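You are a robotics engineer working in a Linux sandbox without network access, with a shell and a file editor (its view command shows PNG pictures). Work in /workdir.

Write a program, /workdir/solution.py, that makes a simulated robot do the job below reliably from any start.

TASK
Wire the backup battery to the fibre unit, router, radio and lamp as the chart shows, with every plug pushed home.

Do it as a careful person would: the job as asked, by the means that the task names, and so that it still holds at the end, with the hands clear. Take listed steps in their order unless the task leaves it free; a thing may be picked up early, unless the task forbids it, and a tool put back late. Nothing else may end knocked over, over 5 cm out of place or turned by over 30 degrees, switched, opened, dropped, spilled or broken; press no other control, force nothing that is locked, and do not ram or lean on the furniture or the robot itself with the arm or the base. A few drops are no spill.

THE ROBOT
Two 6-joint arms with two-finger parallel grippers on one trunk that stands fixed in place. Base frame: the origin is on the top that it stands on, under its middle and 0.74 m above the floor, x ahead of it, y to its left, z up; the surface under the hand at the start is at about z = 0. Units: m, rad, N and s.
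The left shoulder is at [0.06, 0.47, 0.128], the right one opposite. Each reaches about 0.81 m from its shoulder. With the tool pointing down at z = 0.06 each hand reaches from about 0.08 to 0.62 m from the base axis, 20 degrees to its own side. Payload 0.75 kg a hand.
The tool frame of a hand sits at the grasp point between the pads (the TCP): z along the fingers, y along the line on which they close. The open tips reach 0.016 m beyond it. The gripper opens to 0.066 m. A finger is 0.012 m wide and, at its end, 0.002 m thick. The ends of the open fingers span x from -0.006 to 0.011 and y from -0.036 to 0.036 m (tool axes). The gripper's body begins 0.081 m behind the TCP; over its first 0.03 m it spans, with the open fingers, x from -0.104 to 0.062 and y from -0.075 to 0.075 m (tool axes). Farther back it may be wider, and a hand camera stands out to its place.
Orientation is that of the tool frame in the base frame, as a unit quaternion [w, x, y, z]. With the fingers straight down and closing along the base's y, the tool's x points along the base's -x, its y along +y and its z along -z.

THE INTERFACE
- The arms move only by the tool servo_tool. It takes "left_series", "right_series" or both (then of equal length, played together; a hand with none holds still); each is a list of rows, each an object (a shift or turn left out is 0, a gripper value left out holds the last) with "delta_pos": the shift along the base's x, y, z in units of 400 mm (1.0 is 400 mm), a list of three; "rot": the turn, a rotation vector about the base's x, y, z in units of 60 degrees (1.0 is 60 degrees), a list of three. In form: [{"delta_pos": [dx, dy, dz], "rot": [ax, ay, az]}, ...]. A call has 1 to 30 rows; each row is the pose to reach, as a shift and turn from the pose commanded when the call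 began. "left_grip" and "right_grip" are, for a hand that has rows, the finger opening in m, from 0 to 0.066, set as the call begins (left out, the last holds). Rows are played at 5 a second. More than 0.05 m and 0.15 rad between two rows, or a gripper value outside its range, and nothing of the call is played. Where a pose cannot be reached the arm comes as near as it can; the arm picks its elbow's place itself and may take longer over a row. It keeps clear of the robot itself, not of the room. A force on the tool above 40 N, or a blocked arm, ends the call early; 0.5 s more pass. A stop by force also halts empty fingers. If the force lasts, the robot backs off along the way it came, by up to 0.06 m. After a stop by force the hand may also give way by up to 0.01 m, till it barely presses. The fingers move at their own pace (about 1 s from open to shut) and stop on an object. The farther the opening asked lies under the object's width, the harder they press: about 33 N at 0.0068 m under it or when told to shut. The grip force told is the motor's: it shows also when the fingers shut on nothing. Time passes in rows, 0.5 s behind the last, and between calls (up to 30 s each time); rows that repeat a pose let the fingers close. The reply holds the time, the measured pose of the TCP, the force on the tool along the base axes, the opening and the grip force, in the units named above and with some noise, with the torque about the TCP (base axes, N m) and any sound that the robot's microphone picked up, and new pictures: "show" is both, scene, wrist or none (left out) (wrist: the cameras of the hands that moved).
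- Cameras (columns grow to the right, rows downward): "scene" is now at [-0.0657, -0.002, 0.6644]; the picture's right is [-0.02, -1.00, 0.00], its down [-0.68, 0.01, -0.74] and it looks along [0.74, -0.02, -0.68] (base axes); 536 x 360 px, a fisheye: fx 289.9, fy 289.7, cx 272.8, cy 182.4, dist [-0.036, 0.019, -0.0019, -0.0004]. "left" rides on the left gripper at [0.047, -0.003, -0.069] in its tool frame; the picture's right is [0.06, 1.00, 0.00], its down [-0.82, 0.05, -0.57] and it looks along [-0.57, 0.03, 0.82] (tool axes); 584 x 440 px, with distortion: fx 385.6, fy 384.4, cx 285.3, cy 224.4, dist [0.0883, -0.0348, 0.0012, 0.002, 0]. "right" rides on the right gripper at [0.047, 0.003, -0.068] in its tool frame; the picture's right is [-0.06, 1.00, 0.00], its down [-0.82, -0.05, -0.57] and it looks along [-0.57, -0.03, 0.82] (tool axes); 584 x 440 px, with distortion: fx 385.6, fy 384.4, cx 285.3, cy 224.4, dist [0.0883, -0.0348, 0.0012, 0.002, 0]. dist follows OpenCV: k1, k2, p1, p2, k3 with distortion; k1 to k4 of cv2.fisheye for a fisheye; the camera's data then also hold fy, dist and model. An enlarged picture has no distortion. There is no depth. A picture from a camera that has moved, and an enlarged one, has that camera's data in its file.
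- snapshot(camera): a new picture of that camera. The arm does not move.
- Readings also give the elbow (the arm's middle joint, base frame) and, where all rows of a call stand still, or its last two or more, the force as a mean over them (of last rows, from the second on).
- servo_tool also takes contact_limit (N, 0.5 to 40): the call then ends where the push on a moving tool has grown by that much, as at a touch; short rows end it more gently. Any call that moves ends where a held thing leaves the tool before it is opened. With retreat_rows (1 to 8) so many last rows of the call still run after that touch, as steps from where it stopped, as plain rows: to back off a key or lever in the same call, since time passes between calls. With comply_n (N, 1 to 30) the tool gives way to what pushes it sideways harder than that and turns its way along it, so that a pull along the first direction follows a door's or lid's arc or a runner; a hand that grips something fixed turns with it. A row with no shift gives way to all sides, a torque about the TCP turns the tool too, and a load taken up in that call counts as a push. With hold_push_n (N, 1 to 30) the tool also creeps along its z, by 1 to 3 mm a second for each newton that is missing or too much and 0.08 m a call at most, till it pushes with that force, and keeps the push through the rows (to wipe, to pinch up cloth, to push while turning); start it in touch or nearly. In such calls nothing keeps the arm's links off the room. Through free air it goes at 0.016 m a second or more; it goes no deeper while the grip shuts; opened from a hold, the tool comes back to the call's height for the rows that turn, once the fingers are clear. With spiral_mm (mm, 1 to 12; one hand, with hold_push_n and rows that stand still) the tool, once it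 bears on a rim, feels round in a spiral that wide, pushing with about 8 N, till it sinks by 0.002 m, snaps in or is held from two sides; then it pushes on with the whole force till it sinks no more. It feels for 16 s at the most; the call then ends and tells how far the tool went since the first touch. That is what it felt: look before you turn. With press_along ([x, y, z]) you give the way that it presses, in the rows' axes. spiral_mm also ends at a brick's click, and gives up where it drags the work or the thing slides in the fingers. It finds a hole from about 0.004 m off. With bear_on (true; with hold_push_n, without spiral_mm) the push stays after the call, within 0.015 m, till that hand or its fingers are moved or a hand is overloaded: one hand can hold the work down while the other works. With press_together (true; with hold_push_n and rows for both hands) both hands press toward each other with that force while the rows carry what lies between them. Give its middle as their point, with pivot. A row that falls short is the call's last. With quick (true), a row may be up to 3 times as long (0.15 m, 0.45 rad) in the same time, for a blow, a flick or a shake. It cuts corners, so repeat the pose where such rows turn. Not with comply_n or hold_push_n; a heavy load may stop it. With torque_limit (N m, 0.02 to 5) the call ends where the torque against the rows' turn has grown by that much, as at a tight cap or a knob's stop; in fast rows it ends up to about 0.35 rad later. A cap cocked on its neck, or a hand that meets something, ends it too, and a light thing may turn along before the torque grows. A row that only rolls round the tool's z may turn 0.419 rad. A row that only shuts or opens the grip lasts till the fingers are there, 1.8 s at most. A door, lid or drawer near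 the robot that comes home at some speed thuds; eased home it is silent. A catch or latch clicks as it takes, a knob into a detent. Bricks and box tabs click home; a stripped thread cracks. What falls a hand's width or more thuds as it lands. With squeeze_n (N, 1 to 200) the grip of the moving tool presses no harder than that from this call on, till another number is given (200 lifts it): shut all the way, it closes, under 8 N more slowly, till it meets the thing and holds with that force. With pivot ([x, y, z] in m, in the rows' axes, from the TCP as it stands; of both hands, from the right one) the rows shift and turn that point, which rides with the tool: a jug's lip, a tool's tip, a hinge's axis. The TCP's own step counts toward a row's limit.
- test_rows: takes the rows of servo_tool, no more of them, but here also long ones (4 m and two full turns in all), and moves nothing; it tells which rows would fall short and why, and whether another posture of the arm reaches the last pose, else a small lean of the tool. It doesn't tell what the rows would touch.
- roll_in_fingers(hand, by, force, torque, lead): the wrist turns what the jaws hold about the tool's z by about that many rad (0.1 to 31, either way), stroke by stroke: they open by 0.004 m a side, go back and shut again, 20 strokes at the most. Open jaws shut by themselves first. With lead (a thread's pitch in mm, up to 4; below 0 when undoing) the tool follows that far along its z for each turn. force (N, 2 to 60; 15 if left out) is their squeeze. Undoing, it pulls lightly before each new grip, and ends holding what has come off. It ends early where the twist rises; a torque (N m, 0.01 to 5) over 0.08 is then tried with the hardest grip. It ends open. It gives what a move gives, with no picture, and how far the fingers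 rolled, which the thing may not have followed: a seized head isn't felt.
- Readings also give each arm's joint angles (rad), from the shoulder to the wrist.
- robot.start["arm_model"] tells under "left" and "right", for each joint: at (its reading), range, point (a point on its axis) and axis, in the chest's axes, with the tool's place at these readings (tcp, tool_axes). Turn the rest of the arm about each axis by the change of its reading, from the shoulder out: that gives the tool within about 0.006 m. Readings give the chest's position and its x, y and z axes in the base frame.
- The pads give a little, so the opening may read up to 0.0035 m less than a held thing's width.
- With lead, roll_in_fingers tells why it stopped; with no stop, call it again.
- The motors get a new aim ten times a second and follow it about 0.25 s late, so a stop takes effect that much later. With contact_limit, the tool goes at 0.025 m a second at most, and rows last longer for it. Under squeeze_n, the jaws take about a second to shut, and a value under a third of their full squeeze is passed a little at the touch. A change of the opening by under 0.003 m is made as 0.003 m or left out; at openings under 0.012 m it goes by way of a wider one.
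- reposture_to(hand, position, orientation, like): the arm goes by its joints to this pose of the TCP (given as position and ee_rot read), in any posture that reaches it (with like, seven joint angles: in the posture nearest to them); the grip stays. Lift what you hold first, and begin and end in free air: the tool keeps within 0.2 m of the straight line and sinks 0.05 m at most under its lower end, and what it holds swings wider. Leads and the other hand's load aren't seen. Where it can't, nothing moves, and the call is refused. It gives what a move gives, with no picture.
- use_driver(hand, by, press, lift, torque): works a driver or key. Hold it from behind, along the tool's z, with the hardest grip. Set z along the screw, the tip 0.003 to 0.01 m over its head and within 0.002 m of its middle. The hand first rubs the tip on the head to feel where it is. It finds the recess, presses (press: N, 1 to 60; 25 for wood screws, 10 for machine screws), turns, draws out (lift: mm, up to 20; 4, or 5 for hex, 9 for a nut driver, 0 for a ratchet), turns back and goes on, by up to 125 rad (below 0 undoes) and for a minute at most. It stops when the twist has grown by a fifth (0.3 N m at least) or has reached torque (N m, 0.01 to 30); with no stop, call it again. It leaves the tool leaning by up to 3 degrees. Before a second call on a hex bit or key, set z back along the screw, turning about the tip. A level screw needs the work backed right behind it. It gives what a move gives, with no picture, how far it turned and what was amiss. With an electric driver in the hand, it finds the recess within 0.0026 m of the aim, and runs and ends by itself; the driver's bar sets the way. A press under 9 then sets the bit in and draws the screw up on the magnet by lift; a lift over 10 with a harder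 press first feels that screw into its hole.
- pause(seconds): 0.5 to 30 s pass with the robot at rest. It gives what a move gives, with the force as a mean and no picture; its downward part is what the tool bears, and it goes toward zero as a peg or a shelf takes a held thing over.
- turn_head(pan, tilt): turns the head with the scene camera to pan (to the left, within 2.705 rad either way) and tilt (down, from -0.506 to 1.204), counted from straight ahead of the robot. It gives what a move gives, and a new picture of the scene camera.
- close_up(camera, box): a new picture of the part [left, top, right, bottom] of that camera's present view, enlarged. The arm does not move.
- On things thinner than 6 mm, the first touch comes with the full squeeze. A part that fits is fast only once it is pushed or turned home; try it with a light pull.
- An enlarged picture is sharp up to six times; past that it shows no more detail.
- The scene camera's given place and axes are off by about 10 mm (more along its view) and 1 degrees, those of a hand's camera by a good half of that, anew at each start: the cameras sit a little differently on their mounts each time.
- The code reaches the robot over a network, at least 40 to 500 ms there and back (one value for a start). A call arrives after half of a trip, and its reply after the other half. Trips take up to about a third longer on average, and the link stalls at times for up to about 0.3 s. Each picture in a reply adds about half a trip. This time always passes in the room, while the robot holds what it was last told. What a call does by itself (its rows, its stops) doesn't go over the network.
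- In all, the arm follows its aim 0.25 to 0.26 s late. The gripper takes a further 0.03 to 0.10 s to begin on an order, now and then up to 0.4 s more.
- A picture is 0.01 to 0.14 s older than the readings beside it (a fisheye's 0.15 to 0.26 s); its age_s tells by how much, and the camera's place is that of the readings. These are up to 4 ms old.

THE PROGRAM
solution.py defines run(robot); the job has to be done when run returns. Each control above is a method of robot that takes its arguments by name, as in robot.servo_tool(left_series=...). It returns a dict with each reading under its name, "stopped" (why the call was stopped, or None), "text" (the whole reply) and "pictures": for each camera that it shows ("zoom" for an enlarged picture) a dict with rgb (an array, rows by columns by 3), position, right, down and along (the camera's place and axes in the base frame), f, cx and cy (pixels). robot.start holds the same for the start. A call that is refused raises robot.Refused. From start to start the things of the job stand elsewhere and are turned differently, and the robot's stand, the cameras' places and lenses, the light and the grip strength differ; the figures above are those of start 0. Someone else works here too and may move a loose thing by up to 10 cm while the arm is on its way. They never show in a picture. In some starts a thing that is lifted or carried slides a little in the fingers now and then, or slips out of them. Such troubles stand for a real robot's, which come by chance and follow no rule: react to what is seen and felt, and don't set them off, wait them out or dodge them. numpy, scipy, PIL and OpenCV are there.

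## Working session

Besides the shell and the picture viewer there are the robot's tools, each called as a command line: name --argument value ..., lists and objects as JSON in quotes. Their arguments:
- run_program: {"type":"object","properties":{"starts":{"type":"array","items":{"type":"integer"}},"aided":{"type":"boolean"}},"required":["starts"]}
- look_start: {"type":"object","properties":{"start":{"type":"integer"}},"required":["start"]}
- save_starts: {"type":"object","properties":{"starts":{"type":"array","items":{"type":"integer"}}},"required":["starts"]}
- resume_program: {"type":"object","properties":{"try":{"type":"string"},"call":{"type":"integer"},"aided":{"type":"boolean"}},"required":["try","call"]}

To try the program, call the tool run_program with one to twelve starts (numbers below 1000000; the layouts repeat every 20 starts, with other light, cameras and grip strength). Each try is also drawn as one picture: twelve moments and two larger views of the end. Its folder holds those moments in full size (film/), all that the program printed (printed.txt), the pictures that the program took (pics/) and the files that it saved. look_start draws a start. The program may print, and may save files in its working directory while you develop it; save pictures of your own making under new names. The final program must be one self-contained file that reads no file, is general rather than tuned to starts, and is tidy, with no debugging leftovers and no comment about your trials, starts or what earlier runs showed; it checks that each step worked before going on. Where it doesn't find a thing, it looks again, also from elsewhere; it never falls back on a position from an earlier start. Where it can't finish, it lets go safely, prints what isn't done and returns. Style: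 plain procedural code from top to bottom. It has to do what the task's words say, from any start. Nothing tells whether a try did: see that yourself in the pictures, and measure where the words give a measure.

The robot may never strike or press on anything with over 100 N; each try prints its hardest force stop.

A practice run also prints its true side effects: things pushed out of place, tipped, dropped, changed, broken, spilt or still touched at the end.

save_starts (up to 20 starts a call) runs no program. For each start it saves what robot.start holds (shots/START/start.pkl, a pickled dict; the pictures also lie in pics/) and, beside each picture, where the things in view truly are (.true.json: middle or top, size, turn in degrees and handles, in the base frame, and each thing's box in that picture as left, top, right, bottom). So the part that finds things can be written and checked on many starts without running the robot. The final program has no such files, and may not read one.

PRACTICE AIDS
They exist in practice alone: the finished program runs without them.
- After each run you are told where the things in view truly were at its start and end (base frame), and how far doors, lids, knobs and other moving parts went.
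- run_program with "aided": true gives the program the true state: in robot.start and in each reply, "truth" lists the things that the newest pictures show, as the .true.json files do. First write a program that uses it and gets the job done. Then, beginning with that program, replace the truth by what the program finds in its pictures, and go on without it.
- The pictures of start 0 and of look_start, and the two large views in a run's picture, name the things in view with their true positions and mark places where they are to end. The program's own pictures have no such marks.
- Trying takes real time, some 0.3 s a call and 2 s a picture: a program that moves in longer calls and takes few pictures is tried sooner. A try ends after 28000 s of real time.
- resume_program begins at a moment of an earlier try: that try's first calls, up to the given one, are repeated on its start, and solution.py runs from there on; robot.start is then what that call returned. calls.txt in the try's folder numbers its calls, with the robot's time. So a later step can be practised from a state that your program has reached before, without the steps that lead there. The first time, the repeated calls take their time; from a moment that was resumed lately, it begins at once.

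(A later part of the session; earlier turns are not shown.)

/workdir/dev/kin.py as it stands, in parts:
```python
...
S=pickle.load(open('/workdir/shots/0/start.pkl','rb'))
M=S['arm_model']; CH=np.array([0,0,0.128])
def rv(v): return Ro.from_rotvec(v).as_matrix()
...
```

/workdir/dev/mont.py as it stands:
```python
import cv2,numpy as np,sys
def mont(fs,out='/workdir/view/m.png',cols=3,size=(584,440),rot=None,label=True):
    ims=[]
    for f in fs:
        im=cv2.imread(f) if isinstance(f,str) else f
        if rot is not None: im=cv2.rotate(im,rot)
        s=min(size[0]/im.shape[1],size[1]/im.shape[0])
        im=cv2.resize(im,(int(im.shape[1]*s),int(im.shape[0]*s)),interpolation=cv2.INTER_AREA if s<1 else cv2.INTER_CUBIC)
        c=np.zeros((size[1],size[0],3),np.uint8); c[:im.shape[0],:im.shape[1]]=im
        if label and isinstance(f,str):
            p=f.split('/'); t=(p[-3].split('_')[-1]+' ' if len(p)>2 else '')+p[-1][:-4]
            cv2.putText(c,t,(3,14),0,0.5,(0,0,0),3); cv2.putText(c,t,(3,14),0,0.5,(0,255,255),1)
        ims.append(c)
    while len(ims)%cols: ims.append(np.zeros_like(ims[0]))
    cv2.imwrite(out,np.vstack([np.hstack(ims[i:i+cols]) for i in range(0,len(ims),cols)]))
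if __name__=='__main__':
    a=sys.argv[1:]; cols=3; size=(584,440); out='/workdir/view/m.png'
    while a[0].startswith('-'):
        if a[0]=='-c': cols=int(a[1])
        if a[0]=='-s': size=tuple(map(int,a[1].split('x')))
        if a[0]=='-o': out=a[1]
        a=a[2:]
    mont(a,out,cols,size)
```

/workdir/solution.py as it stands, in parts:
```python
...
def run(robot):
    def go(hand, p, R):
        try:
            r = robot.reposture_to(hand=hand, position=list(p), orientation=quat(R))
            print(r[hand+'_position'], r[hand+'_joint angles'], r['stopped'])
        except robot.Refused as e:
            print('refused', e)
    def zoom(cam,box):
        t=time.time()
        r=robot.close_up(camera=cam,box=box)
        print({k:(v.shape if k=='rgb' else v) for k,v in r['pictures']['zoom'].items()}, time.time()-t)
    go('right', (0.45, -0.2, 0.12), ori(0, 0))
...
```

View /workdir/view/m.png

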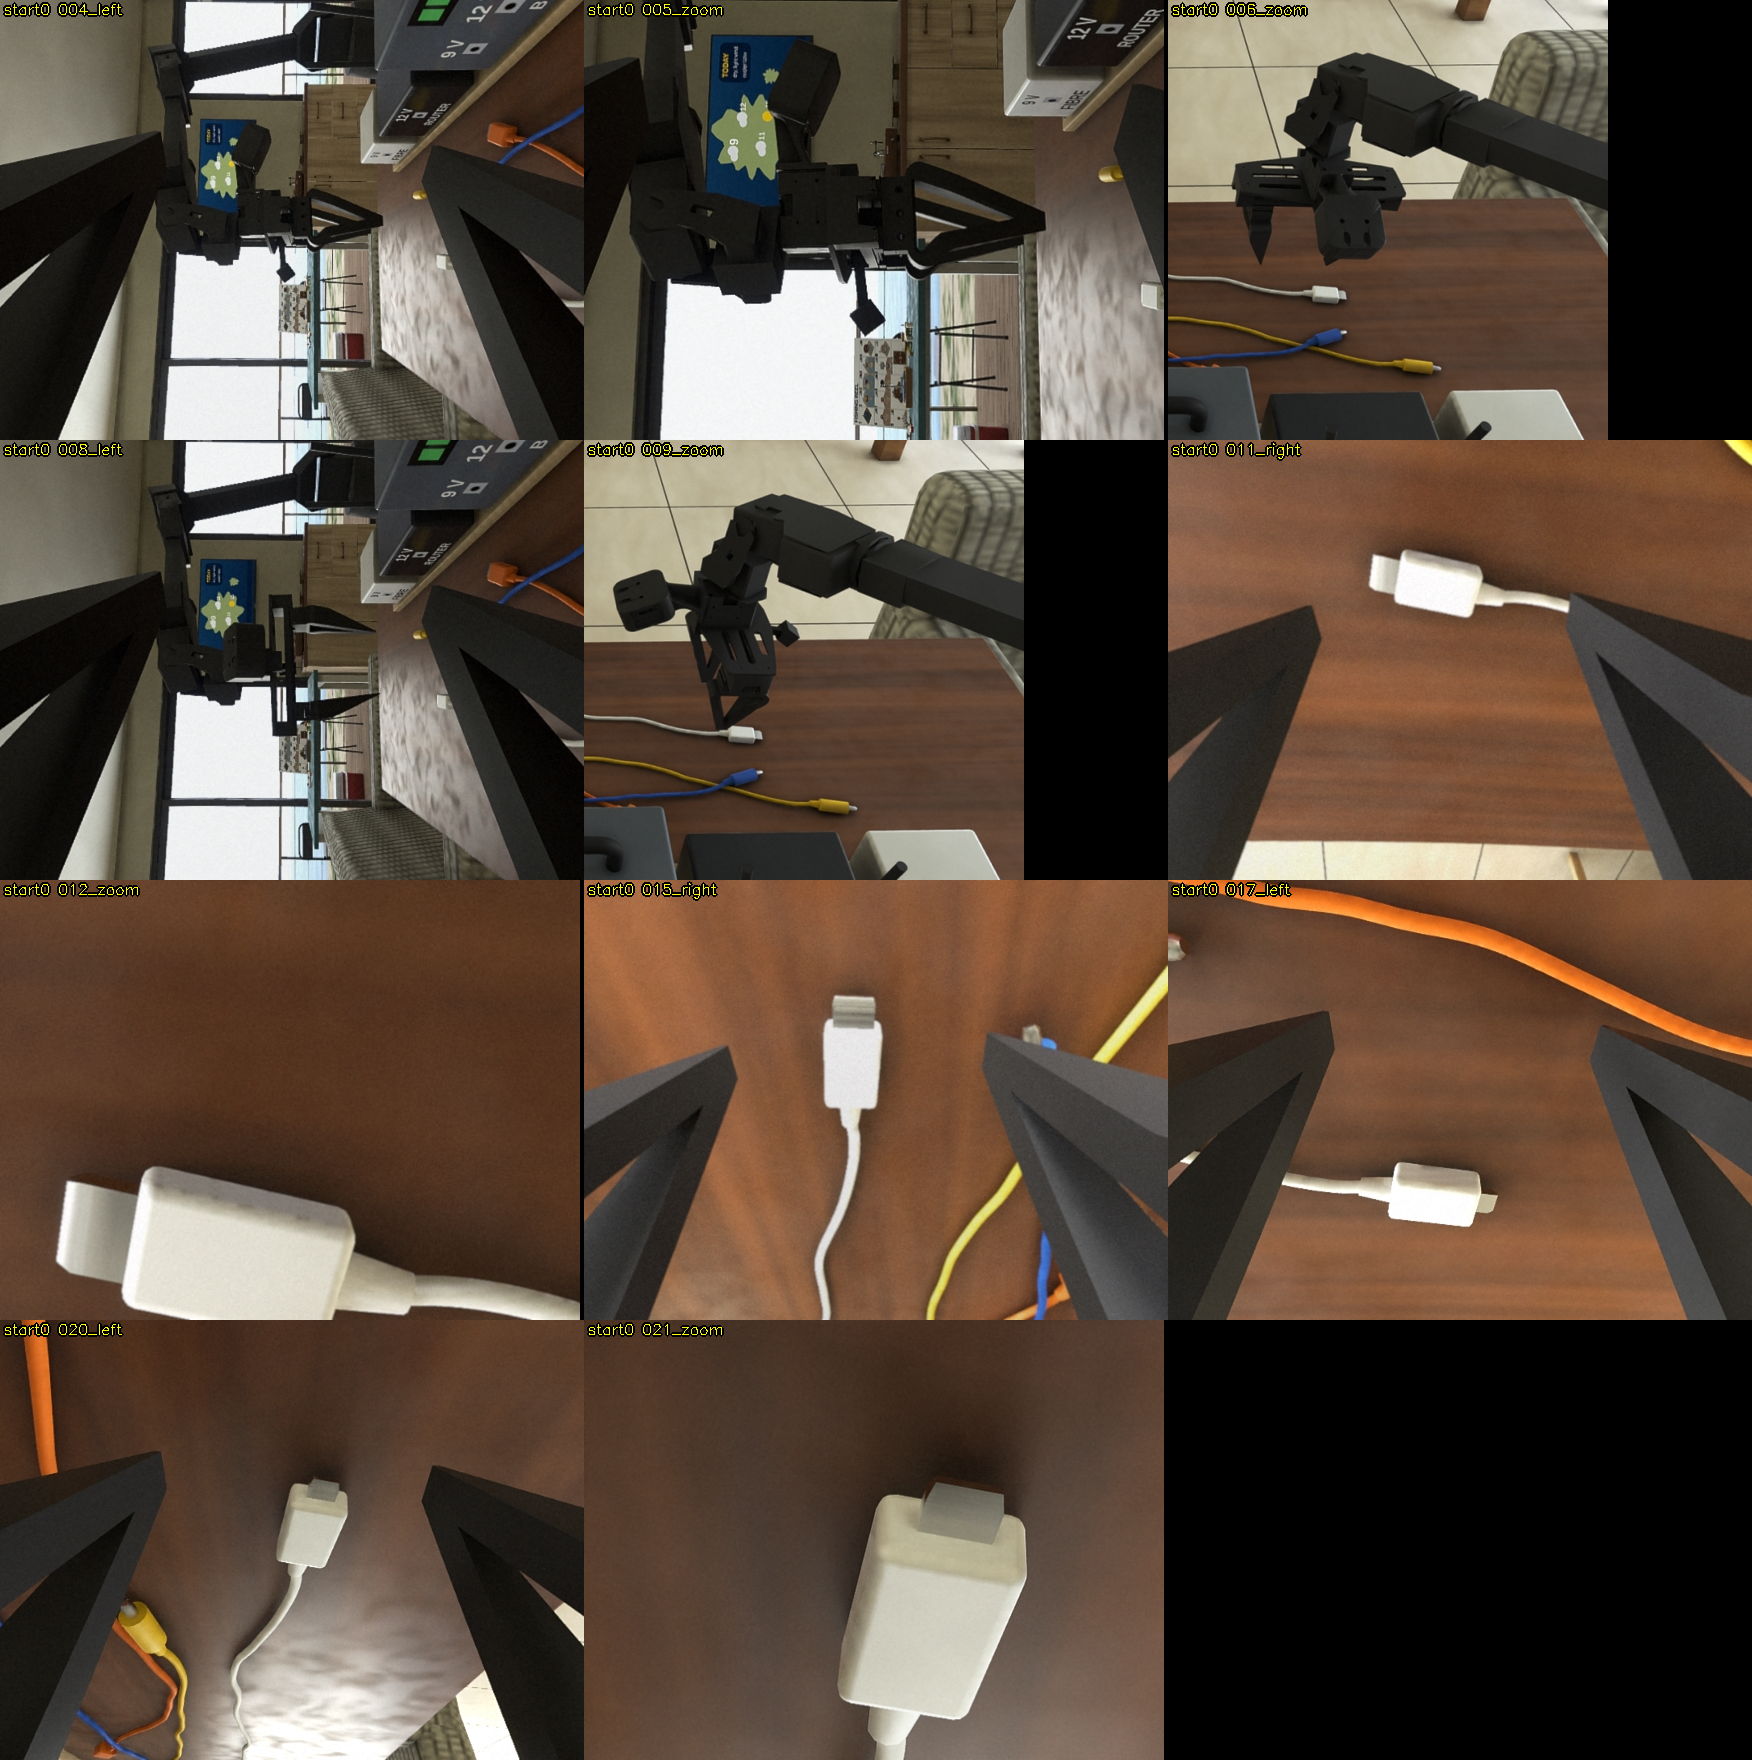

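```bash
cd /workdir; cat > dev/xlib.py <<'EOF'
import numpy as np, pickle, time, cv2
from scipy.spatial.transform import Rotation as Ro
np.set_printoptions(precision=4,suppress=True,linewidth=200)
def rv(v): return Ro.from_rotvec(v).as_matrix()
def lg(R): return Ro.from_matrix(R).as_rotvec()
def quat(R):
    q = Ro.from_matrix(R).as_quat()
    return [float(q[3]), float(q[0]), float(q[1]), float(q[2])]
def mat(q): return Ro.from_quat([q[1],q[2],q[3],q[0]]).as_matrix()
CP={'left':np.array([.047,-.003,-.069]),'right':np.array([.047,.003,-.068])}
CR={'left':np.array([[.06,1,0],[-.82,.05,-.57],[-.57,.03,.82]]).T,'right':np.array([[-.06,1,0],[-.82,-.05,-.57],[-.57,-.03,.82]]).T}
def pose(hand,c,t,roll):
    c=np.array(c)
    z=np.array(t,float)-c; z/=np.linalg.norm(z)
    x=np.cross(z,[0,0,1]); x/=np.linalg.norm(x); y=np.cross(z,x)
    Rc=np.c_[x,y,z]@rv(np.array([0,0,np.radians(roll)]))
    u,_,vt=np.linalg.svd(CR[hand]); R=Rc@(u@vt).T
    return c-R@CP[hand],R
def ori(yaw, pitch, roll=0):
    return Ro.from_euler('z',yaw,degrees=True).as_matrix()@Ro.from_euler('y',pitch,degrees=True).as_matrix()@Ro.from_euler('x',roll,degrees=True).as_matrix()@np.diag([1.,-1,-1])
class X:
    def __init__(s,robot):
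        s.robot=robot; s.log=[]; s.r=robot.start; s.cmd={h:s.meas(h) for h in ('left','right')}
    def meas(s,h): return np.array(s.r[h+'_position']),mat(s.r[h+'_ee_rot'])
    def rec(s,r,tag=''):
        s.r=r
        d={k:v for k,v in r.items() if k not in('pictures','arm_model')}; d['cmd']=dict(s.cmd); d['tag']=tag
        d['pics']={c:{k:v for k,v in p.items() if k!='rgb'} for c,p in r.get('pictures',{}).items()}
        s.log.append(d); return r
    def save(s): pickle.dump(s.log,open('log.pkl','wb'))
    def show(s,h,tag=''):
        p,R=s.meas(h); c,Rc=s.cmd[h]
        print(tag,h,'t',s.r['time_s'],'p',np.round(p*1000,1),'cmd-p',np.round((c-p)*1000,1),'rot',np.round(np.degrees(lg(Rc@R.T)),1),'F',s.r[h+'_contact_force'],'M',s.r[h+'_moment'],'op',s.r[h+'_opening'],s.r[h+'_grasp_force'],s.r['stopped'] or '', s.extra())
    def extra(s):
        return ' | '.join(l for l in s.r['text'].split('\n') if not l.startswith(('left_','right_','time_s','chest','head pan','taken')))
    def go(s,h,p,R):
        try:
            r=s.robot.reposture_to(hand=h,position=[float(v) for v in p],orientation=quat(R)); s.cmd[h]=(np.array(p,float),R); s.rec(r,'go'); s.show(h,'go')
        except s.robot.Refused as e: print('refused',e)
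    def to(s,h,p,R=None,step=0.02,hold=1,grip=None,tag='to',n=None,**kw):
        c,Rc=s.cmd[h]; R=Rc if R is None else R; p=np.array(p,float); d=p-c; w=lg(R@Rc.T)
        n=n or int(min(30-hold,max(1,np.ceil(max(np.linalg.norm(d)/step,np.linalg.norm(w)/0.1)))))
        rows=[{'delta_pos':list(d*min(1,k/n)/0.4),'rot':list(w*min(1,k/n)/(np.pi/3))} for k in range(1,n+1+hold)]
        a={h+'_series':rows}; a.update(kw)
        if grip is not None: a[h+'_grip']=grip
        r=s.robot.servo_tool(**a); s.cmd[h]=(p,R); s.rec(r,tag); s.show(h,tag); return r
    def by(s,h,d,**kw): return s.to(h,s.cmd[h][0]+np.array(d),**kw)
    def snap(s,cam): return s.rec(s.robot.snapshot(camera=cam),'snap')['pictures'][cam]
    def zoom(s,cam,box): return s.rec(s.robot.close_up(camera=cam,box=[float(b) for b in box]),'zoom')['pictures']['zoom']
    def truth(s,name):
        return [t for t in s.r.get('truth',[]) if name in t['name']]
EOF
cat > dev/e1.py <<'EOF'
def run(robot):
    x=X(robot)
    x.go('right',(0.42,-0.3,0.2),ori(0,0))
    x.go('left',(0.43,0.15,0.2),ori(0,0))
    x.go('left',(0.40,0.06,0.07),ori(0,15))
    x.snap('left')
    x.zoom('left',[235,200,335,275])
    x.zoom('left',[180,170,400,335])
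    for ax in range(3):
        for sg in (1,-1,-1,1):
            for k in range(4):
                d=np.zeros(3); d[ax]=sg*0.002
                x.by('left',d,tag='ax%d'%ax,show='wrist' if k%2 else 'none')
    x.rec(robot.pause(seconds=5)); x.show('left','pause')
    x.rec(robot.pause(seconds=20)); x.show('left','pause')
    x.snap('left')
    x.save()
EOF
cat dev/xlib.py dev/e1.py > solution.py
```

```text
(no output)
```

run_program --starts '[0]'

```text
start 0: the program ran to its end; ended at 87 s after 57 calls; force stops 0; side effects: none; picture: runs/006_start0/film.png
truly, at the start (base frame, m): yellow lead middle [0.447, -0.094, 0.003]; yellow round plug middle [0.478, 0.149, 0.006], turned 7.0 degrees; yellow round plug middle [0.386, -0.333, 0.006], turned 170.0 degrees; blue lead middle [0.4, -0.004, 0.004]; blue round plug middle [0.407, 0.242, 0.006], turned 3.0 degrees; blue round plug middle [0.424, -0.248, 0.006], turned -162.0 degrees; white lead middle [0.516, -0.017, 0.003]; white flat plug middle [0.485, -0.26, 0.005], turned 173.0 degrees; white small flat plug middle [0.548, 0.226, 0.005], turned -7.0 degrees; orange lead middle [0.457, 0.096, 0.003]; orange flat plug middle [0.377, -0.128, 0.005], turned 148.0 degrees
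truly, at the end (base frame, m): yellow lead middle [0.447, -0.094, 0.003]; yellow round plug middle [0.386, -0.333, 0.006], turned 170.0 degrees; blue lead middle [0.4, -0.004, 0.004]; blue round plug middle [0.407, 0.242, 0.006], turned 3.0 degrees; blue round plug middle [0.424, -0.248, 0.006], turned -162.0 degrees; white lead middle [0.516, -0.017, 0.003]; white flat plug middle [0.485, -0.26, 0.005], turned 173.0 degrees; white small flat plug middle [0.548, 0.226, 0.005], turned -7.0 degrees; orange lead middle [0.457, 0.096, 0.003]; orange flat plug middle [0.377, -0.128, 0.005], turned 148.0 degrees
.0 p [397.3  61.5  55.8] cmd-p [ 2.7 -1.5 18.2] rot [-1.7 -1.4  0.1] F [13.7, -13.9, 0.5] M [0.12, 0.18, -0.03] op 0.066 0.1  left joints allow a turn about the tool's z of: [0.698, -5.236]
ax2 left t 51.1 p [397.3  61.5  54.1] cmd-p [ 2.7 -1.5 17.9] rot [-1.7 -1.3  0.1] F [12.6, -14.2, 0.5] M [0.15, 0.2, -0.02] op 0.066 0.1  left joints allow a turn about the tool's z of: [0.698, -5.236]
ax2 left t 52.2 p [397.4  61.5  52.8] cmd-p [ 2.6 -1.5 17.2] rot [-1.6 -1.3 -0. ] F [12.2, -13.0, 0.2] M [0.16, 0.19, -0.02] op 0.066 0.1  left joints allow a turn about the tool's z of: [0.698, -5.236]
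ax2 left t 53.3 p [397.6  61.   52.1] cmd-p [ 2.4 -1.  15.9] rot [-1.5 -1.2 -0. ] F [11.9, -11.1, 0.0] M [0.16, 0.19, -0.02] op 0.066 0.1  left joints allow a turn about the tool's z of: [0.698, -5.236]
ax2 left t 54.3 p [398.   60.6  51.8] cmd-p [ 2.  -0.6 14.2] rot [-1.4 -1.1 -0. ] F [9.7, -10.8, 1.7] M [0.15, 0.19, -0.03] op 0.066 0.0  left joints allow a turn about the tool's z of: [0.698, -5.236]
ax2 left t 55.5 p [397.2  61.5  47.9] cmd-p [ 2.8 -1.5 16.1] rot [-1.5 -1.3 -0. ] F [11.7, -13.1, 0.3] M [0.15, 0.21, -0.02] op 0.066 0.1  left joints allow a turn about the tool's z of: [0.698, -5.236]
ax2 left t 56.5 p [397.5  61.7  46.2] cmd-p [ 2.5 -1.7 15.8] rot [-1.5 -1.2 -0. ] F [11.5, -11.0, 1.3] M [0.11, 0.2, 0.02] op 0.066 0.0  left joints allow a turn about the tool's z of: [0.698, -5.236]
ax2 left t 57.6 p [397.3  61.9  46.4] cmd-p [ 2.7 -1.9 17.6] rot [-1.5 -1.2 -0. ] F [3.7, -4.0, -2.7] M [-0.17, -0.13, 0.04] op 0.066 0.1  left joints allow a turn about the tool's z of: [0.698, -5.236]
ax2 left t 58.6 p [396.8  61.9  46.5] cmd-p [ 3.2 -1.9 19.5] rot [-1.6 -1.3 -0. ] F [3.6, -3.6, -3.0] M [-0.22, -0.15, 0.06] op 0.066 0.1  left joints allow a turn about the tool's z of: [0.698, -5.236]
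ax2 left t 59.8 p [396.4  62.8  48.2] cmd-p [ 3.6 -2.8 19.8] rot [-1.7 -1.6  0.1] F [-1.8, 1.0, -4.6] M [-0.15, -0.16, 0.03] op 0.066 0.0  left joints allow a turn about the tool's z of: [0.698, -5.236]
ax2 left t 60.8 p [396.5  62.4  50.5] cmd-p [ 3.5 -2.4 19.5] rot [-1.7 -1.4  0.1] F [-3.8, 2.4, -3.8] M [-0.19, -0.16, 0.06] op 0.066 0.0  left joints allow a turn about the tool's z of: [0.698, -5.236]
pause left t 66.5 p [397.2  61.9  52.2] cmd-p [ 2.8 -1.9 17.8] rot [-1.5 -1.3  0.1] F [-1.0, 0.1, -2.8] M [-0.16, -0.14, 0.02] op 0.066 0.0  
pause left t 87.1 p [398.   61.9  55.3] cmd-p [ 2.  -1.9 14.7] rot [-1.4 -1.   0.1] F [1.3, -1.6, -0.4] M [-0.05, -0.03, 0.01] op 0.066 0.0
```

```bash
cd /workdir; cat runs/006_start0/printed.txt | cut -c1-170; python3 dev/mont.py $(ls runs/006_start0/pics/*.png | grep -v 000_ | head -3)
```

```text
go right t 3.5 p [ 421.1 -298.8  189.3] cmd-p [-1.1 -1.2 10.7] rot [ 0.9 -1.6  0.2] F [12.2, 6.1, 2.6] M [-0.16, 0.22, 0.04] op 0.066 0.1  
go left t 6.9 p [429.  149.1 194.2] cmd-p [1.  0.9 5.8] rot [-0.6 -0.6 -0.1] F [-7.4, 5.3, -2.0] M [-0.16, -0.19, -0.02] op 0.066 0.1  
go left t 8.2 p [398.2  62.6  62.2] cmd-p [ 1.8 -2.6  7.8] rot [-0.8 -0.4  0.1] F [-11.6, 12.6, -1.5] M [-0.04, -0.14, 0.01] op 0.066 0.0  
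ax0 left t 9.9 p [398.9  61.4  61.9] cmd-p [ 3.1 -1.4  8.1] rot [-0.6 -0.4  0.2] F [-12.9, 12.7, -1.9] M [-0.12, -0.24, 0.03] op 0.066 0.0  left joints allow a turn about
ax0 left t 10.9 p [401.3  61.6  62.4] cmd-p [ 2.7 -1.6  7.6] rot [-0.7 -0.4  0.1] F [-13.1, 13.3, -1.2] M [-0.13, -0.19, 0.03] op 0.066 0.1  left joints allow a turn abou
ax0 left t 12.0 p [403.2  61.9  62. ] cmd-p [ 2.8 -1.9  8. ] rot [-0.7 -0.4 -0. ] F [-12.9, 13.3, -1.5] M [-0.13, -0.22, 0.03] op 0.066 0.0  left joints allow a turn abou
ax0 left t 13.2 p [406.   62.   62.5] cmd-p [ 2.  -2.   7.5] rot [-0.7 -0.4 -0.1] F [-13.0, 13.5, -2.2] M [-0.12, -0.19, 0.07] op 0.066 0.0  left joints allow a turn abou
ax0 left t 14.3 p [405.6  62.3  60.2] cmd-p [ 0.4 -2.3  9.8] rot [-0.8 -0.5 -0.1] F [3.1, -3.5, 2.1] M [0.12, 0.06, -0.03] op 0.066 0.0  left joints allow a turn about th
ax0 left t 15.3 p [404.1  63.4  55.8] cmd-p [-0.1 -3.4 14.2] rot [-1.2 -0.9 -0.3] F [10.5, -10.5, 0.8] M [0.19, 0.1, -0.05] op 0.066 0.0  left joints allow a turn about t
ax0 left t 16.4 p [400.7  64.1  49.4] cmd-p [ 1.3 -4.1 20.6] rot [-1.6 -1.3 -0.1] F [15.6, -16.1, -0.3] M [0.19, 0.16, -0.07] op 0.066 0.1  left joints allow a turn about
ax0 left t 17.5 p [399.1  63.6  48.4] cmd-p [ 0.9 -3.6 21.6] rot [-1.6 -1.4 -0.1] F [9.9, -9.6, -2.7] M [0.05, -0.04, 0.01] op 0.066 0.1  left joints allow a turn about t
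ax0 left t 18.6 p [397.8  63.8  48.5] cmd-p [ 0.2 -3.8 21.5] rot [-1.7 -1.4 -0.1] F [15.6, -16.4, -1.2] M [0.17, 0.12, -0.06] op 0.066 0.1  left joints allow a turn about
ax0 left t 19.7 p [395.   64.1  48.5] cmd-p [ 1.  -4.1 21.5] rot [-1.7 -1.4 -0. ] F [15.4, -15.8, -0.6] M [0.22, 0.11, -0.05] op 0.066 0.1  left joints allow a turn about
ax0 left t 20.8 p [392.8  64.2  49. ] cmd-p [ 1.2 -4.2 21. ] rot [-1.6 -1.3 -0. ] F [14.9, -16.2, -0.4] M [0.21, 0.1, -0.07] op 0.066 0.1  left joints allow a turn about 
ax0 left t 21.8 p [391.7  63.4  49.4] cmd-p [ 0.3 -3.4 20.6] rot [-1.6 -1.3 -0. ] F [14.8, -16.2, -1.6] M [0.25, 0.13, -0.05] op 0.066 0.0  left joints allow a turn about
ax0 left t 22.9 p [391.7  63.4  49.7] cmd-p [ 2.3 -3.4 20.3] rot [-1.6 -1.3 -0. ] F [0.0, -0.8, -4.1] M [-0.02, -0.09, 0.02] op 0.066 0.0  left joints allow a turn about 
ax0 left t 24.0 p [392.4  63.   52. ] cmd-p [ 3.6 -3.  18. ] rot [-1.4 -1.1 -0. ] F [-3.7, 3.0, -2.8] M [-0.09, -0.19, 0.03] op 0.066 0.1  left joints allow a turn about 
ax0 left t 25.1 p [395.1  61.9  57.9] cmd-p [ 2.9 -1.9 12.1] rot [-0.9 -0.7  0. ] F [-9.1, 10.6, -1.3] M [-0.11, -0.2, 0.04] op 0.066 0.1  left joints allow a turn about 
ax0 left t 26.1 p [397.3  61.3  62.4] cmd-p [ 2.7 -1.3  7.6] rot [-0.7 -0.4 -0.1] F [-11.5, 13.3, -0.7] M [-0.12, -0.2, 0.06] op 0.066 0.0  left joints allow a turn about
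ax1 left t 27.3 p [398.1  61.9  62.2] cmd-p [1.9 0.1 7.8] rot [-0.6 -0.4 -0. ] F [-4.7, 4.4, 0.4] M [-0.19, -0.07, 0.03] op 0.066 0.0  left joints allow a turn about the 
ax1 left t 28.4 p [397.4  64.5  59.2] cmd-p [ 2.6 -0.5 10.8] rot [-1.  -0.9  0. ] F [6.8, -7.9, 1.1] M [0.14, 0.26, -0.03] op 0.066 0.1  left joints allow a turn about th
ax1 left t 29.5 p [396.1  66.7  54.3] cmd-p [ 3.9 -0.7 15.7] rot [-1.5 -1.3  0.1] F [9.6, -10.1, 0.7] M [0.08, 0.15, -0.02] op 0.066 0.1  left joints allow a turn about t
ax1 left t 30.5 p [396.6  69.7  50.4] cmd-p [ 3.4 -1.7 19.6] rot [-1.8 -1.6  0. ] F [15.0, -15.5, -0.9] M [0.13, 0.22, -0.01] op 0.066 0.1  left joints allow a turn about
ax1 left t 31.6 p [397.3  69.1  52.6] cmd-p [ 2.7 -3.1 17.4] rot [-1.6 -1.4  0.1] F [-4.0, 2.4, -3.9] M [-0.19, -0.14, 0.02] op 0.066 0.0  left joints allow a turn about 
ax1 left t 32.7 p [398.3  67.9  55.4] cmd-p [ 1.7 -3.9 14.6] rot [-1.4 -1.1 -0. ] F [-6.0, 6.6, -2.8] M [-0.21, -0.15, 0.0] op 0.066 0.0  left joints allow a turn about t
ax1 left t 33.8 p [399.6  64.9  62.2] cmd-p [ 0.4 -2.9  7.8] rot [-0.9 -0.5  0. ] F [-11.0, 13.0, -1.5] M [-0.17, -0.17, 0.02] op 0.066 0.1  left joints allow a turn abou
ax1 left t 34.8 p [399.2  63.   62.6] cmd-p [ 0.8 -3.   7.4] rot [-0.9 -0.5  0. ] F [-12.6, 14.1, -1.1] M [-0.14, -0.17, 0.02] op 0.066 0.1  left joints allow a turn abou
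ax1 left t 36.0 p [399.4  61.3  62.2] cmd-p [ 0.6 -3.3  7.8] rot [-0.9 -0.5  0. ] F [-11.5, 13.5, -1.9] M [-0.15, -0.2, 0.02] op 0.066 0.0  left joints allow a turn about
ax1 left t 37.0 p [399.9  59.6  62. ] cmd-p [ 0.1 -3.6  8. ] rot [-0.9 -0.5  0. ] F [-11.9, 13.5, -1.6] M [-0.14, -0.23, 0.03] op 0.066 0.1  left joints allow a turn abou
ax1 left t 38.1 p [399.3  56.6  62.2] cmd-p [ 0.7 -2.6  7.8] rot [-0.9 -0.4  0. ] F [-12.2, 13.4, -2.0] M [-0.14, -0.24, 0.01] op 0.066 0.1  left joints allow a turn abou
ax1 left t 39.2 p [400.2  55.1  62.3] cmd-p [-0.2 -3.1  7.7] rot [-0.9 -0.5  0. ] F [-12.0, 12.4, -1.5] M [-0.14, -0.25, 0.02] op 0.066 0.1  left joints allow a turn abou
ax1 left t 40.3 p [399.1  56.   58. ] cmd-p [ 0.9 -2.  12. ] rot [-1.3 -0.8 -0.2] F [7.5, -7.8, 2.5] M [0.16, 0.12, -0.04] op 0.066 0.2  left joints allow a turn about th
ax1 left t 41.3 p [397.9  56.9  54. ] cmd-p [ 2.1 -0.9 16. ] rot [-1.5 -1.1 -0. ] F [10.7, -11.6, 0.6] M [0.15, 0.15, -0.05] op 0.066 0.0  left joints allow a turn about 
ax1 left t 42.4 p [396.2  59.3  48.5] cmd-p [ 3.8 -1.3 21.5] rot [-2.  -1.6  0. ] F [16.2, -16.4, -1.0] M [0.19, 0.21, -0.02] op 0.066 0.1  left joints allow a turn about
ax1 left t 43.5 p [396.4  61.1  48.9] cmd-p [ 3.6 -1.1 21.1] rot [-2.  -1.6  0. ] F [13.1, -14.2, -0.8] M [0.05, 0.15, -0.04] op 0.066 0.0  left joints allow a turn about
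ax2 left t 44.5 p [396.1  61.5  49.4] cmd-p [ 3.9 -1.5 22.6] rot [-2.1 -1.6  0. ] F [5.6, -4.9, -4.1] M [-0.2, -0.16, 0.1] op 0.066 0.2  left joints allow a turn about th
ax2 left t 45.6 p [395.9  61.8  50.3] cmd-p [ 4.1 -1.8 23.7] rot [-2.1 -1.7  0. ] F [4.8, -6.0, -4.5] M [-0.22, -0.13, 0.08] op 0.066 0.1  left joints allow a turn about 
ax2 left t 46.7 p [396.5  62.2  54.3] cmd-p [ 3.5 -2.2 21.7] rot [-1.9 -1.6  0.1] F [-0.2, 0.7, -4.2] M [-0.18, -0.16, 0.04] op 0.066 0.1  left joints allow a turn about 
ax2 left t 47.7 p [396.7  62.   56. ] cmd-p [ 3.3 -2.  22. ] rot [-1.9 -1.6  0.1] F [-0.7, 0.0, -4.3] M [-0.19, -0.15, 0.05] op 0.066 0.0  left joints allow a turn about 
ax2 left t 48.9 p [396.8  61.9  56.5] cmd-p [ 3.2 -1.9 19.5] rot [-1.9 -1.6  0.1] F [0.8, -1.8, -3.1] M [-0.03, -0.03, 0.01] op 0.066 0.1  left joints allow a turn about 
ax2 left t 50.0 p [397.3  61.5  55.8] cmd-p [ 2.7 -1.5 18.2] rot [-1.7 -1.4  0.1] F [13.7, -13.9, 0.5] M [0.12, 0.18, -0.03] op 0.066 0.1  left joints allow a turn about 
ax2 left t 51.1 p [397.3  61.5  54.1] cmd-p [ 2.7 -1.5 17.9] rot [-1.7 -1.3  0.1] F [12.6, -14.2, 0.5] M [0.15, 0.2, -0.02] op 0.066 0.1  left joints allow a turn about t
ax2 left t 52.2 p [397.4  61.5  52.8] cmd-p [ 2.6 -1.5 17.2] rot [-1.6 -1.3 -0. ] F [12.2, -13.0, 0.2] M [0.16, 0.19, -0.02] op 0.066 0.1  left joints allow a turn about 
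ax2 left t 53.3 p [397.6  61.   52.1] cmd-p [ 2.4 -1.  15.9] rot [-1.5 -1.2 -0. ] F [11.9, -11.1, 0.0] M [0.16, 0.19, -0.02] op 0.066 0.1  left joints allow a turn about 
ax2 left t 54.3 p [398.   60.6  51.8] cmd-p [ 2.  -0.6 14.2] rot [-1.4 -1.1 -0. ] F [9.7, -10.8, 1.7] M [0.15, 0.19, -0.03] op 0.066 0.0  left joints allow a turn about t
ax2 left t 55.5 p [397.2  61.5  47.9] cmd-p [ 2.8 -1.5 16.1] rot [-1.5 -1.3 -0. ] F [11.7, -13.1, 0.3] M [0.15, 0.21, -0.02] op 0.066 0.1  left joints allow a turn about 
ax2 left t 56.5 p [397.5  61.7  46.2] cmd-p [ 2.5 -1.7 15.8] rot [-1.5 -1.2 -0. ] F [11.5, -11.0, 1.3] M [0.11, 0.2, 0.02] op 0.066 0.0  left joints allow a turn about th
ax2 left t 57.6 p [397.3  61.9  46.4] cmd-p [ 2.7 -1.9 17.6] rot [-1.5 -1.2 -0. ] F [3.7, -4.0, -2.7] M [-0.17, -0.13, 0.04] op 0.066 0.1  left joints allow a turn about 
ax2 left t 58.6 p [396.8  61.9  46.5] cmd-p [ 3.2 -1.9 19.5] rot [-1.6 -1.3 -0. ] F [3.6, -3.6, -3.0] M [-0.22, -0.15, 0.06] op 0.066 0.1  left joints allow a turn about 
ax2 left t 59.8 p [396.4  62.8  48.2] cmd-p [ 3.6 -2.8 19.8] rot [-1.7 -1.6  0.1] F [-1.8, 1.0, -4.6] M [-0.15, -0.16, 0.03] op 0.066 0.0  left joints allow a turn about 
ax2 left t 60.8 p [396.5  62.4  50.5] cmd-p [ 3.5 -2.4 19.5] rot [-1.7 -1.4  0.1] F [-3.8, 2.4, -3.8] M [-0.19, -0.16, 0.06] op 0.066 0.0  left joints allow a turn about 
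pause left t 66.5 p [397.2  61.9  52.2] cmd-p [ 2.8 -1.9 17.8] rot [-1.5 -1.3  0.1] F [-1.0, 0.1, -2.8] M [-0.16, -0.14, 0.02] op 0.066 0.0  
pause left t 87.1 p [398.   61.9  55.3] cmd-p [ 2.  -1.9 14.7] rot [-1.4 -1.   0.1] F [1.3, -1.6, -0.4] M [-0.05, -0.03, 0.01] op 0.066 0.0  
```

View /workdir/view/m.png

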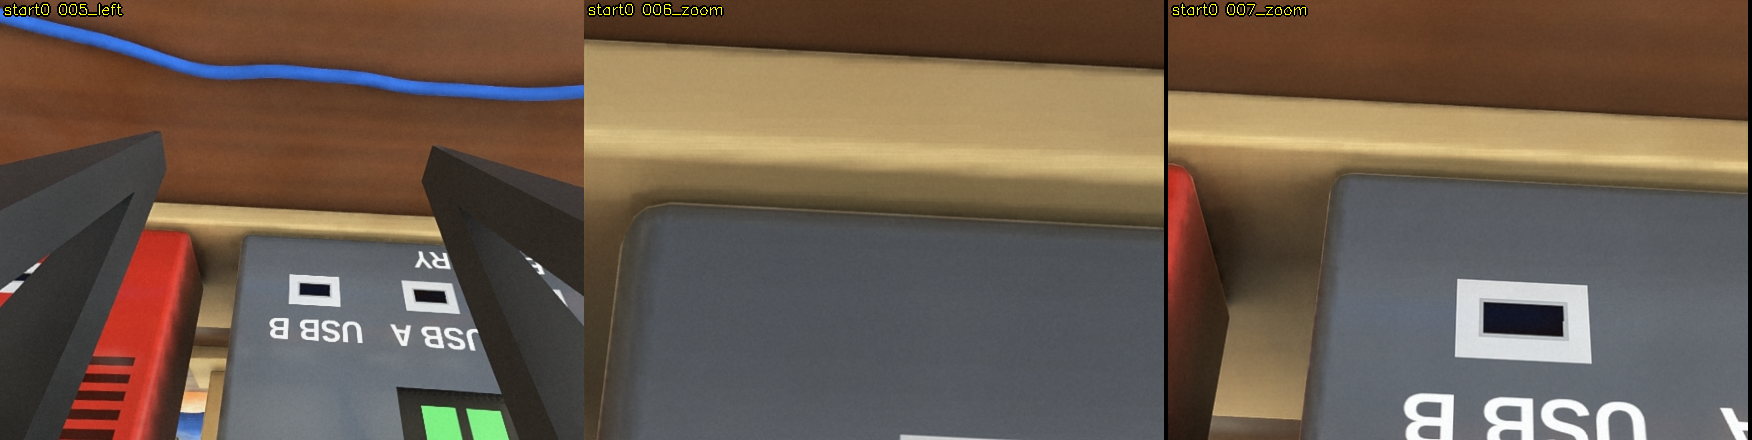

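```bash
cd /workdir; ls runs/006_start0; cat > dev/kin2.py <<'EOF'
import numpy as np
from scipy.spatial.transform import Rotation as Ro
def rv(v): return Ro.from_rotvec(v).as_matrix()
def lg(R): return Ro.from_matrix(R).as_rotvec()
def mat(q): return Ro.from_quat([q[1],q[2],q[3],q[0]]).as_matrix()
PAR=np.array([0.06,0.47,0.128,0.05955,0.3,0.3,0.2])
def fk(hand,q,par=PAR):
    s=1 if hand=='left' else -1
    sx,sy,sz,a,b,c,d=par
    axes=np.array([[0,0,-s],[0,1,0],[0,1,0],[-s,0,0],[0,1,0],[-s,0,0]],float)
    off=np.array([[sx,s*sy,sz],[0,0,0],[a,0,b],[c,0,0],[0,0,0],[0,0,0]],float)
    qq=np.array(q,float).copy(); qq[2]-=np.pi/2
    R=np.eye(3); p=np.zeros(3); A=[];P=[]
    for i in range(6):
        p=p+R@off[i]; A.append(R@axes[i]); P.append(p); R=R@rv(axes[i]*qq[i])
    p=p+R[:,0]*d; A=np.array(A);P=np.array(P)
    return p,R@np.array([[0,0,1],[0,1,0],[-1,0,0.]]),np.vstack([np.cross(A,p-P).T,A.T]),P
def ik(hand,p,R,q0,par=PAR):
    q=np.array(q0,float)
    for k in range(50):
        pc,Rc,J,_=fk(hand,q,par)
        e=np.r_[p-pc,lg(R@Rc.T)]
        if np.linalg.norm(e)<1e-7: break
        dq=J.T@np.linalg.solve(J@J.T+1e-6*np.eye(6),e); q+=dq*min(1,0.3/np.abs(dq).max())
    return q
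def q6(r,h): return np.delete(np.array(r[h+'_joint angles']),2)
EOF
cat > dev/a1.py <<'EOF'
from kin2 import *
import pickle
from scipy.optimize import least_squares
np.set_printoptions(precision=1,suppress=True,linewidth=200)
L=pickle.load(open('/workdir/runs/006_start0/log.pkl','rb'))
def res(par): return np.concatenate([fk(h,q6(r,h),np.r_[PAR[:3],par])[0]-r[h+'_position'] for r in L for h in('left','right')])
s=least_squares(res,PAR[3:]); print(s.x*1000,np.abs(s.fun).max()*1000, np.abs(res(PAR[3:])).max()*1000)
h='left'
for r in L[2:]:
    if r['tag'] in('snap','zoom'): continue
    q=ik(h,np.array(r[h+'_position']),mat(r[h+'_ee_rot']),q6(r,h)); qc=ik(h,*r['cmd'][h],q)
    J=fk(h,q)[2]; tau=J.T@np.r_[r[h+'_contact_force'],r[h+'_moment']]
    print(r['tag'],q*1000,(qc-q)*1000,np.array2string(tau,precision=2))
EOF
cd dev; python3 a1.py
```

```text
calls.txt
film
film.png
log.pkl
pics
printed.txt
solution.pyTraceback (most recent call last):
  File "/workdir/dev/a1.py", line 7, in <module>
    s=least_squares(res,PAR[3:]); print(s.x*1000,np.abs(s.fun).max()*1000, np.abs(res(PAR[3:])).max()*1000)
    return func(*args, **kwargs)
    vector_fun = VectorFunction(
        fun_wrapped,
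    ...<6 lines>...
        workers=workers
    )
    self._update_fun()
    ~~~~~~~~~~~~~~~~^^
    self.f = self.fun_wrapped(xp_copy(self.x))
             ~~~~~~~~~~~~~~~~^^^^^^^^^^^^^^^^^
    return np.atleast_1d(self.fun(x))
                         ~~~~~~~~^^^
    return self.f(x, *self.args, **self.kwargs)
           ~~~~~~^^^^^^^^^^^^^^^^^^^^^^^^^^^^^^
  File "/workdir/dev/a1.py", line 6, in res
    def res(par): return np.concatenate([fk(h,q6(r,h),np.r_[PAR[:3],par])[0]-r[h+'_position'] for r in L for h in('left','right')])
                                              ~~^^^^^
  File "/workdir/dev/kin2.py", line 26, in q6
    def q6(r,h): return np.delete(np.array(r[h+'_joint angles']),2)
                                           ~^^^^^^^^^^^^^^^^^^^
KeyError: 'left_joint angles'
```

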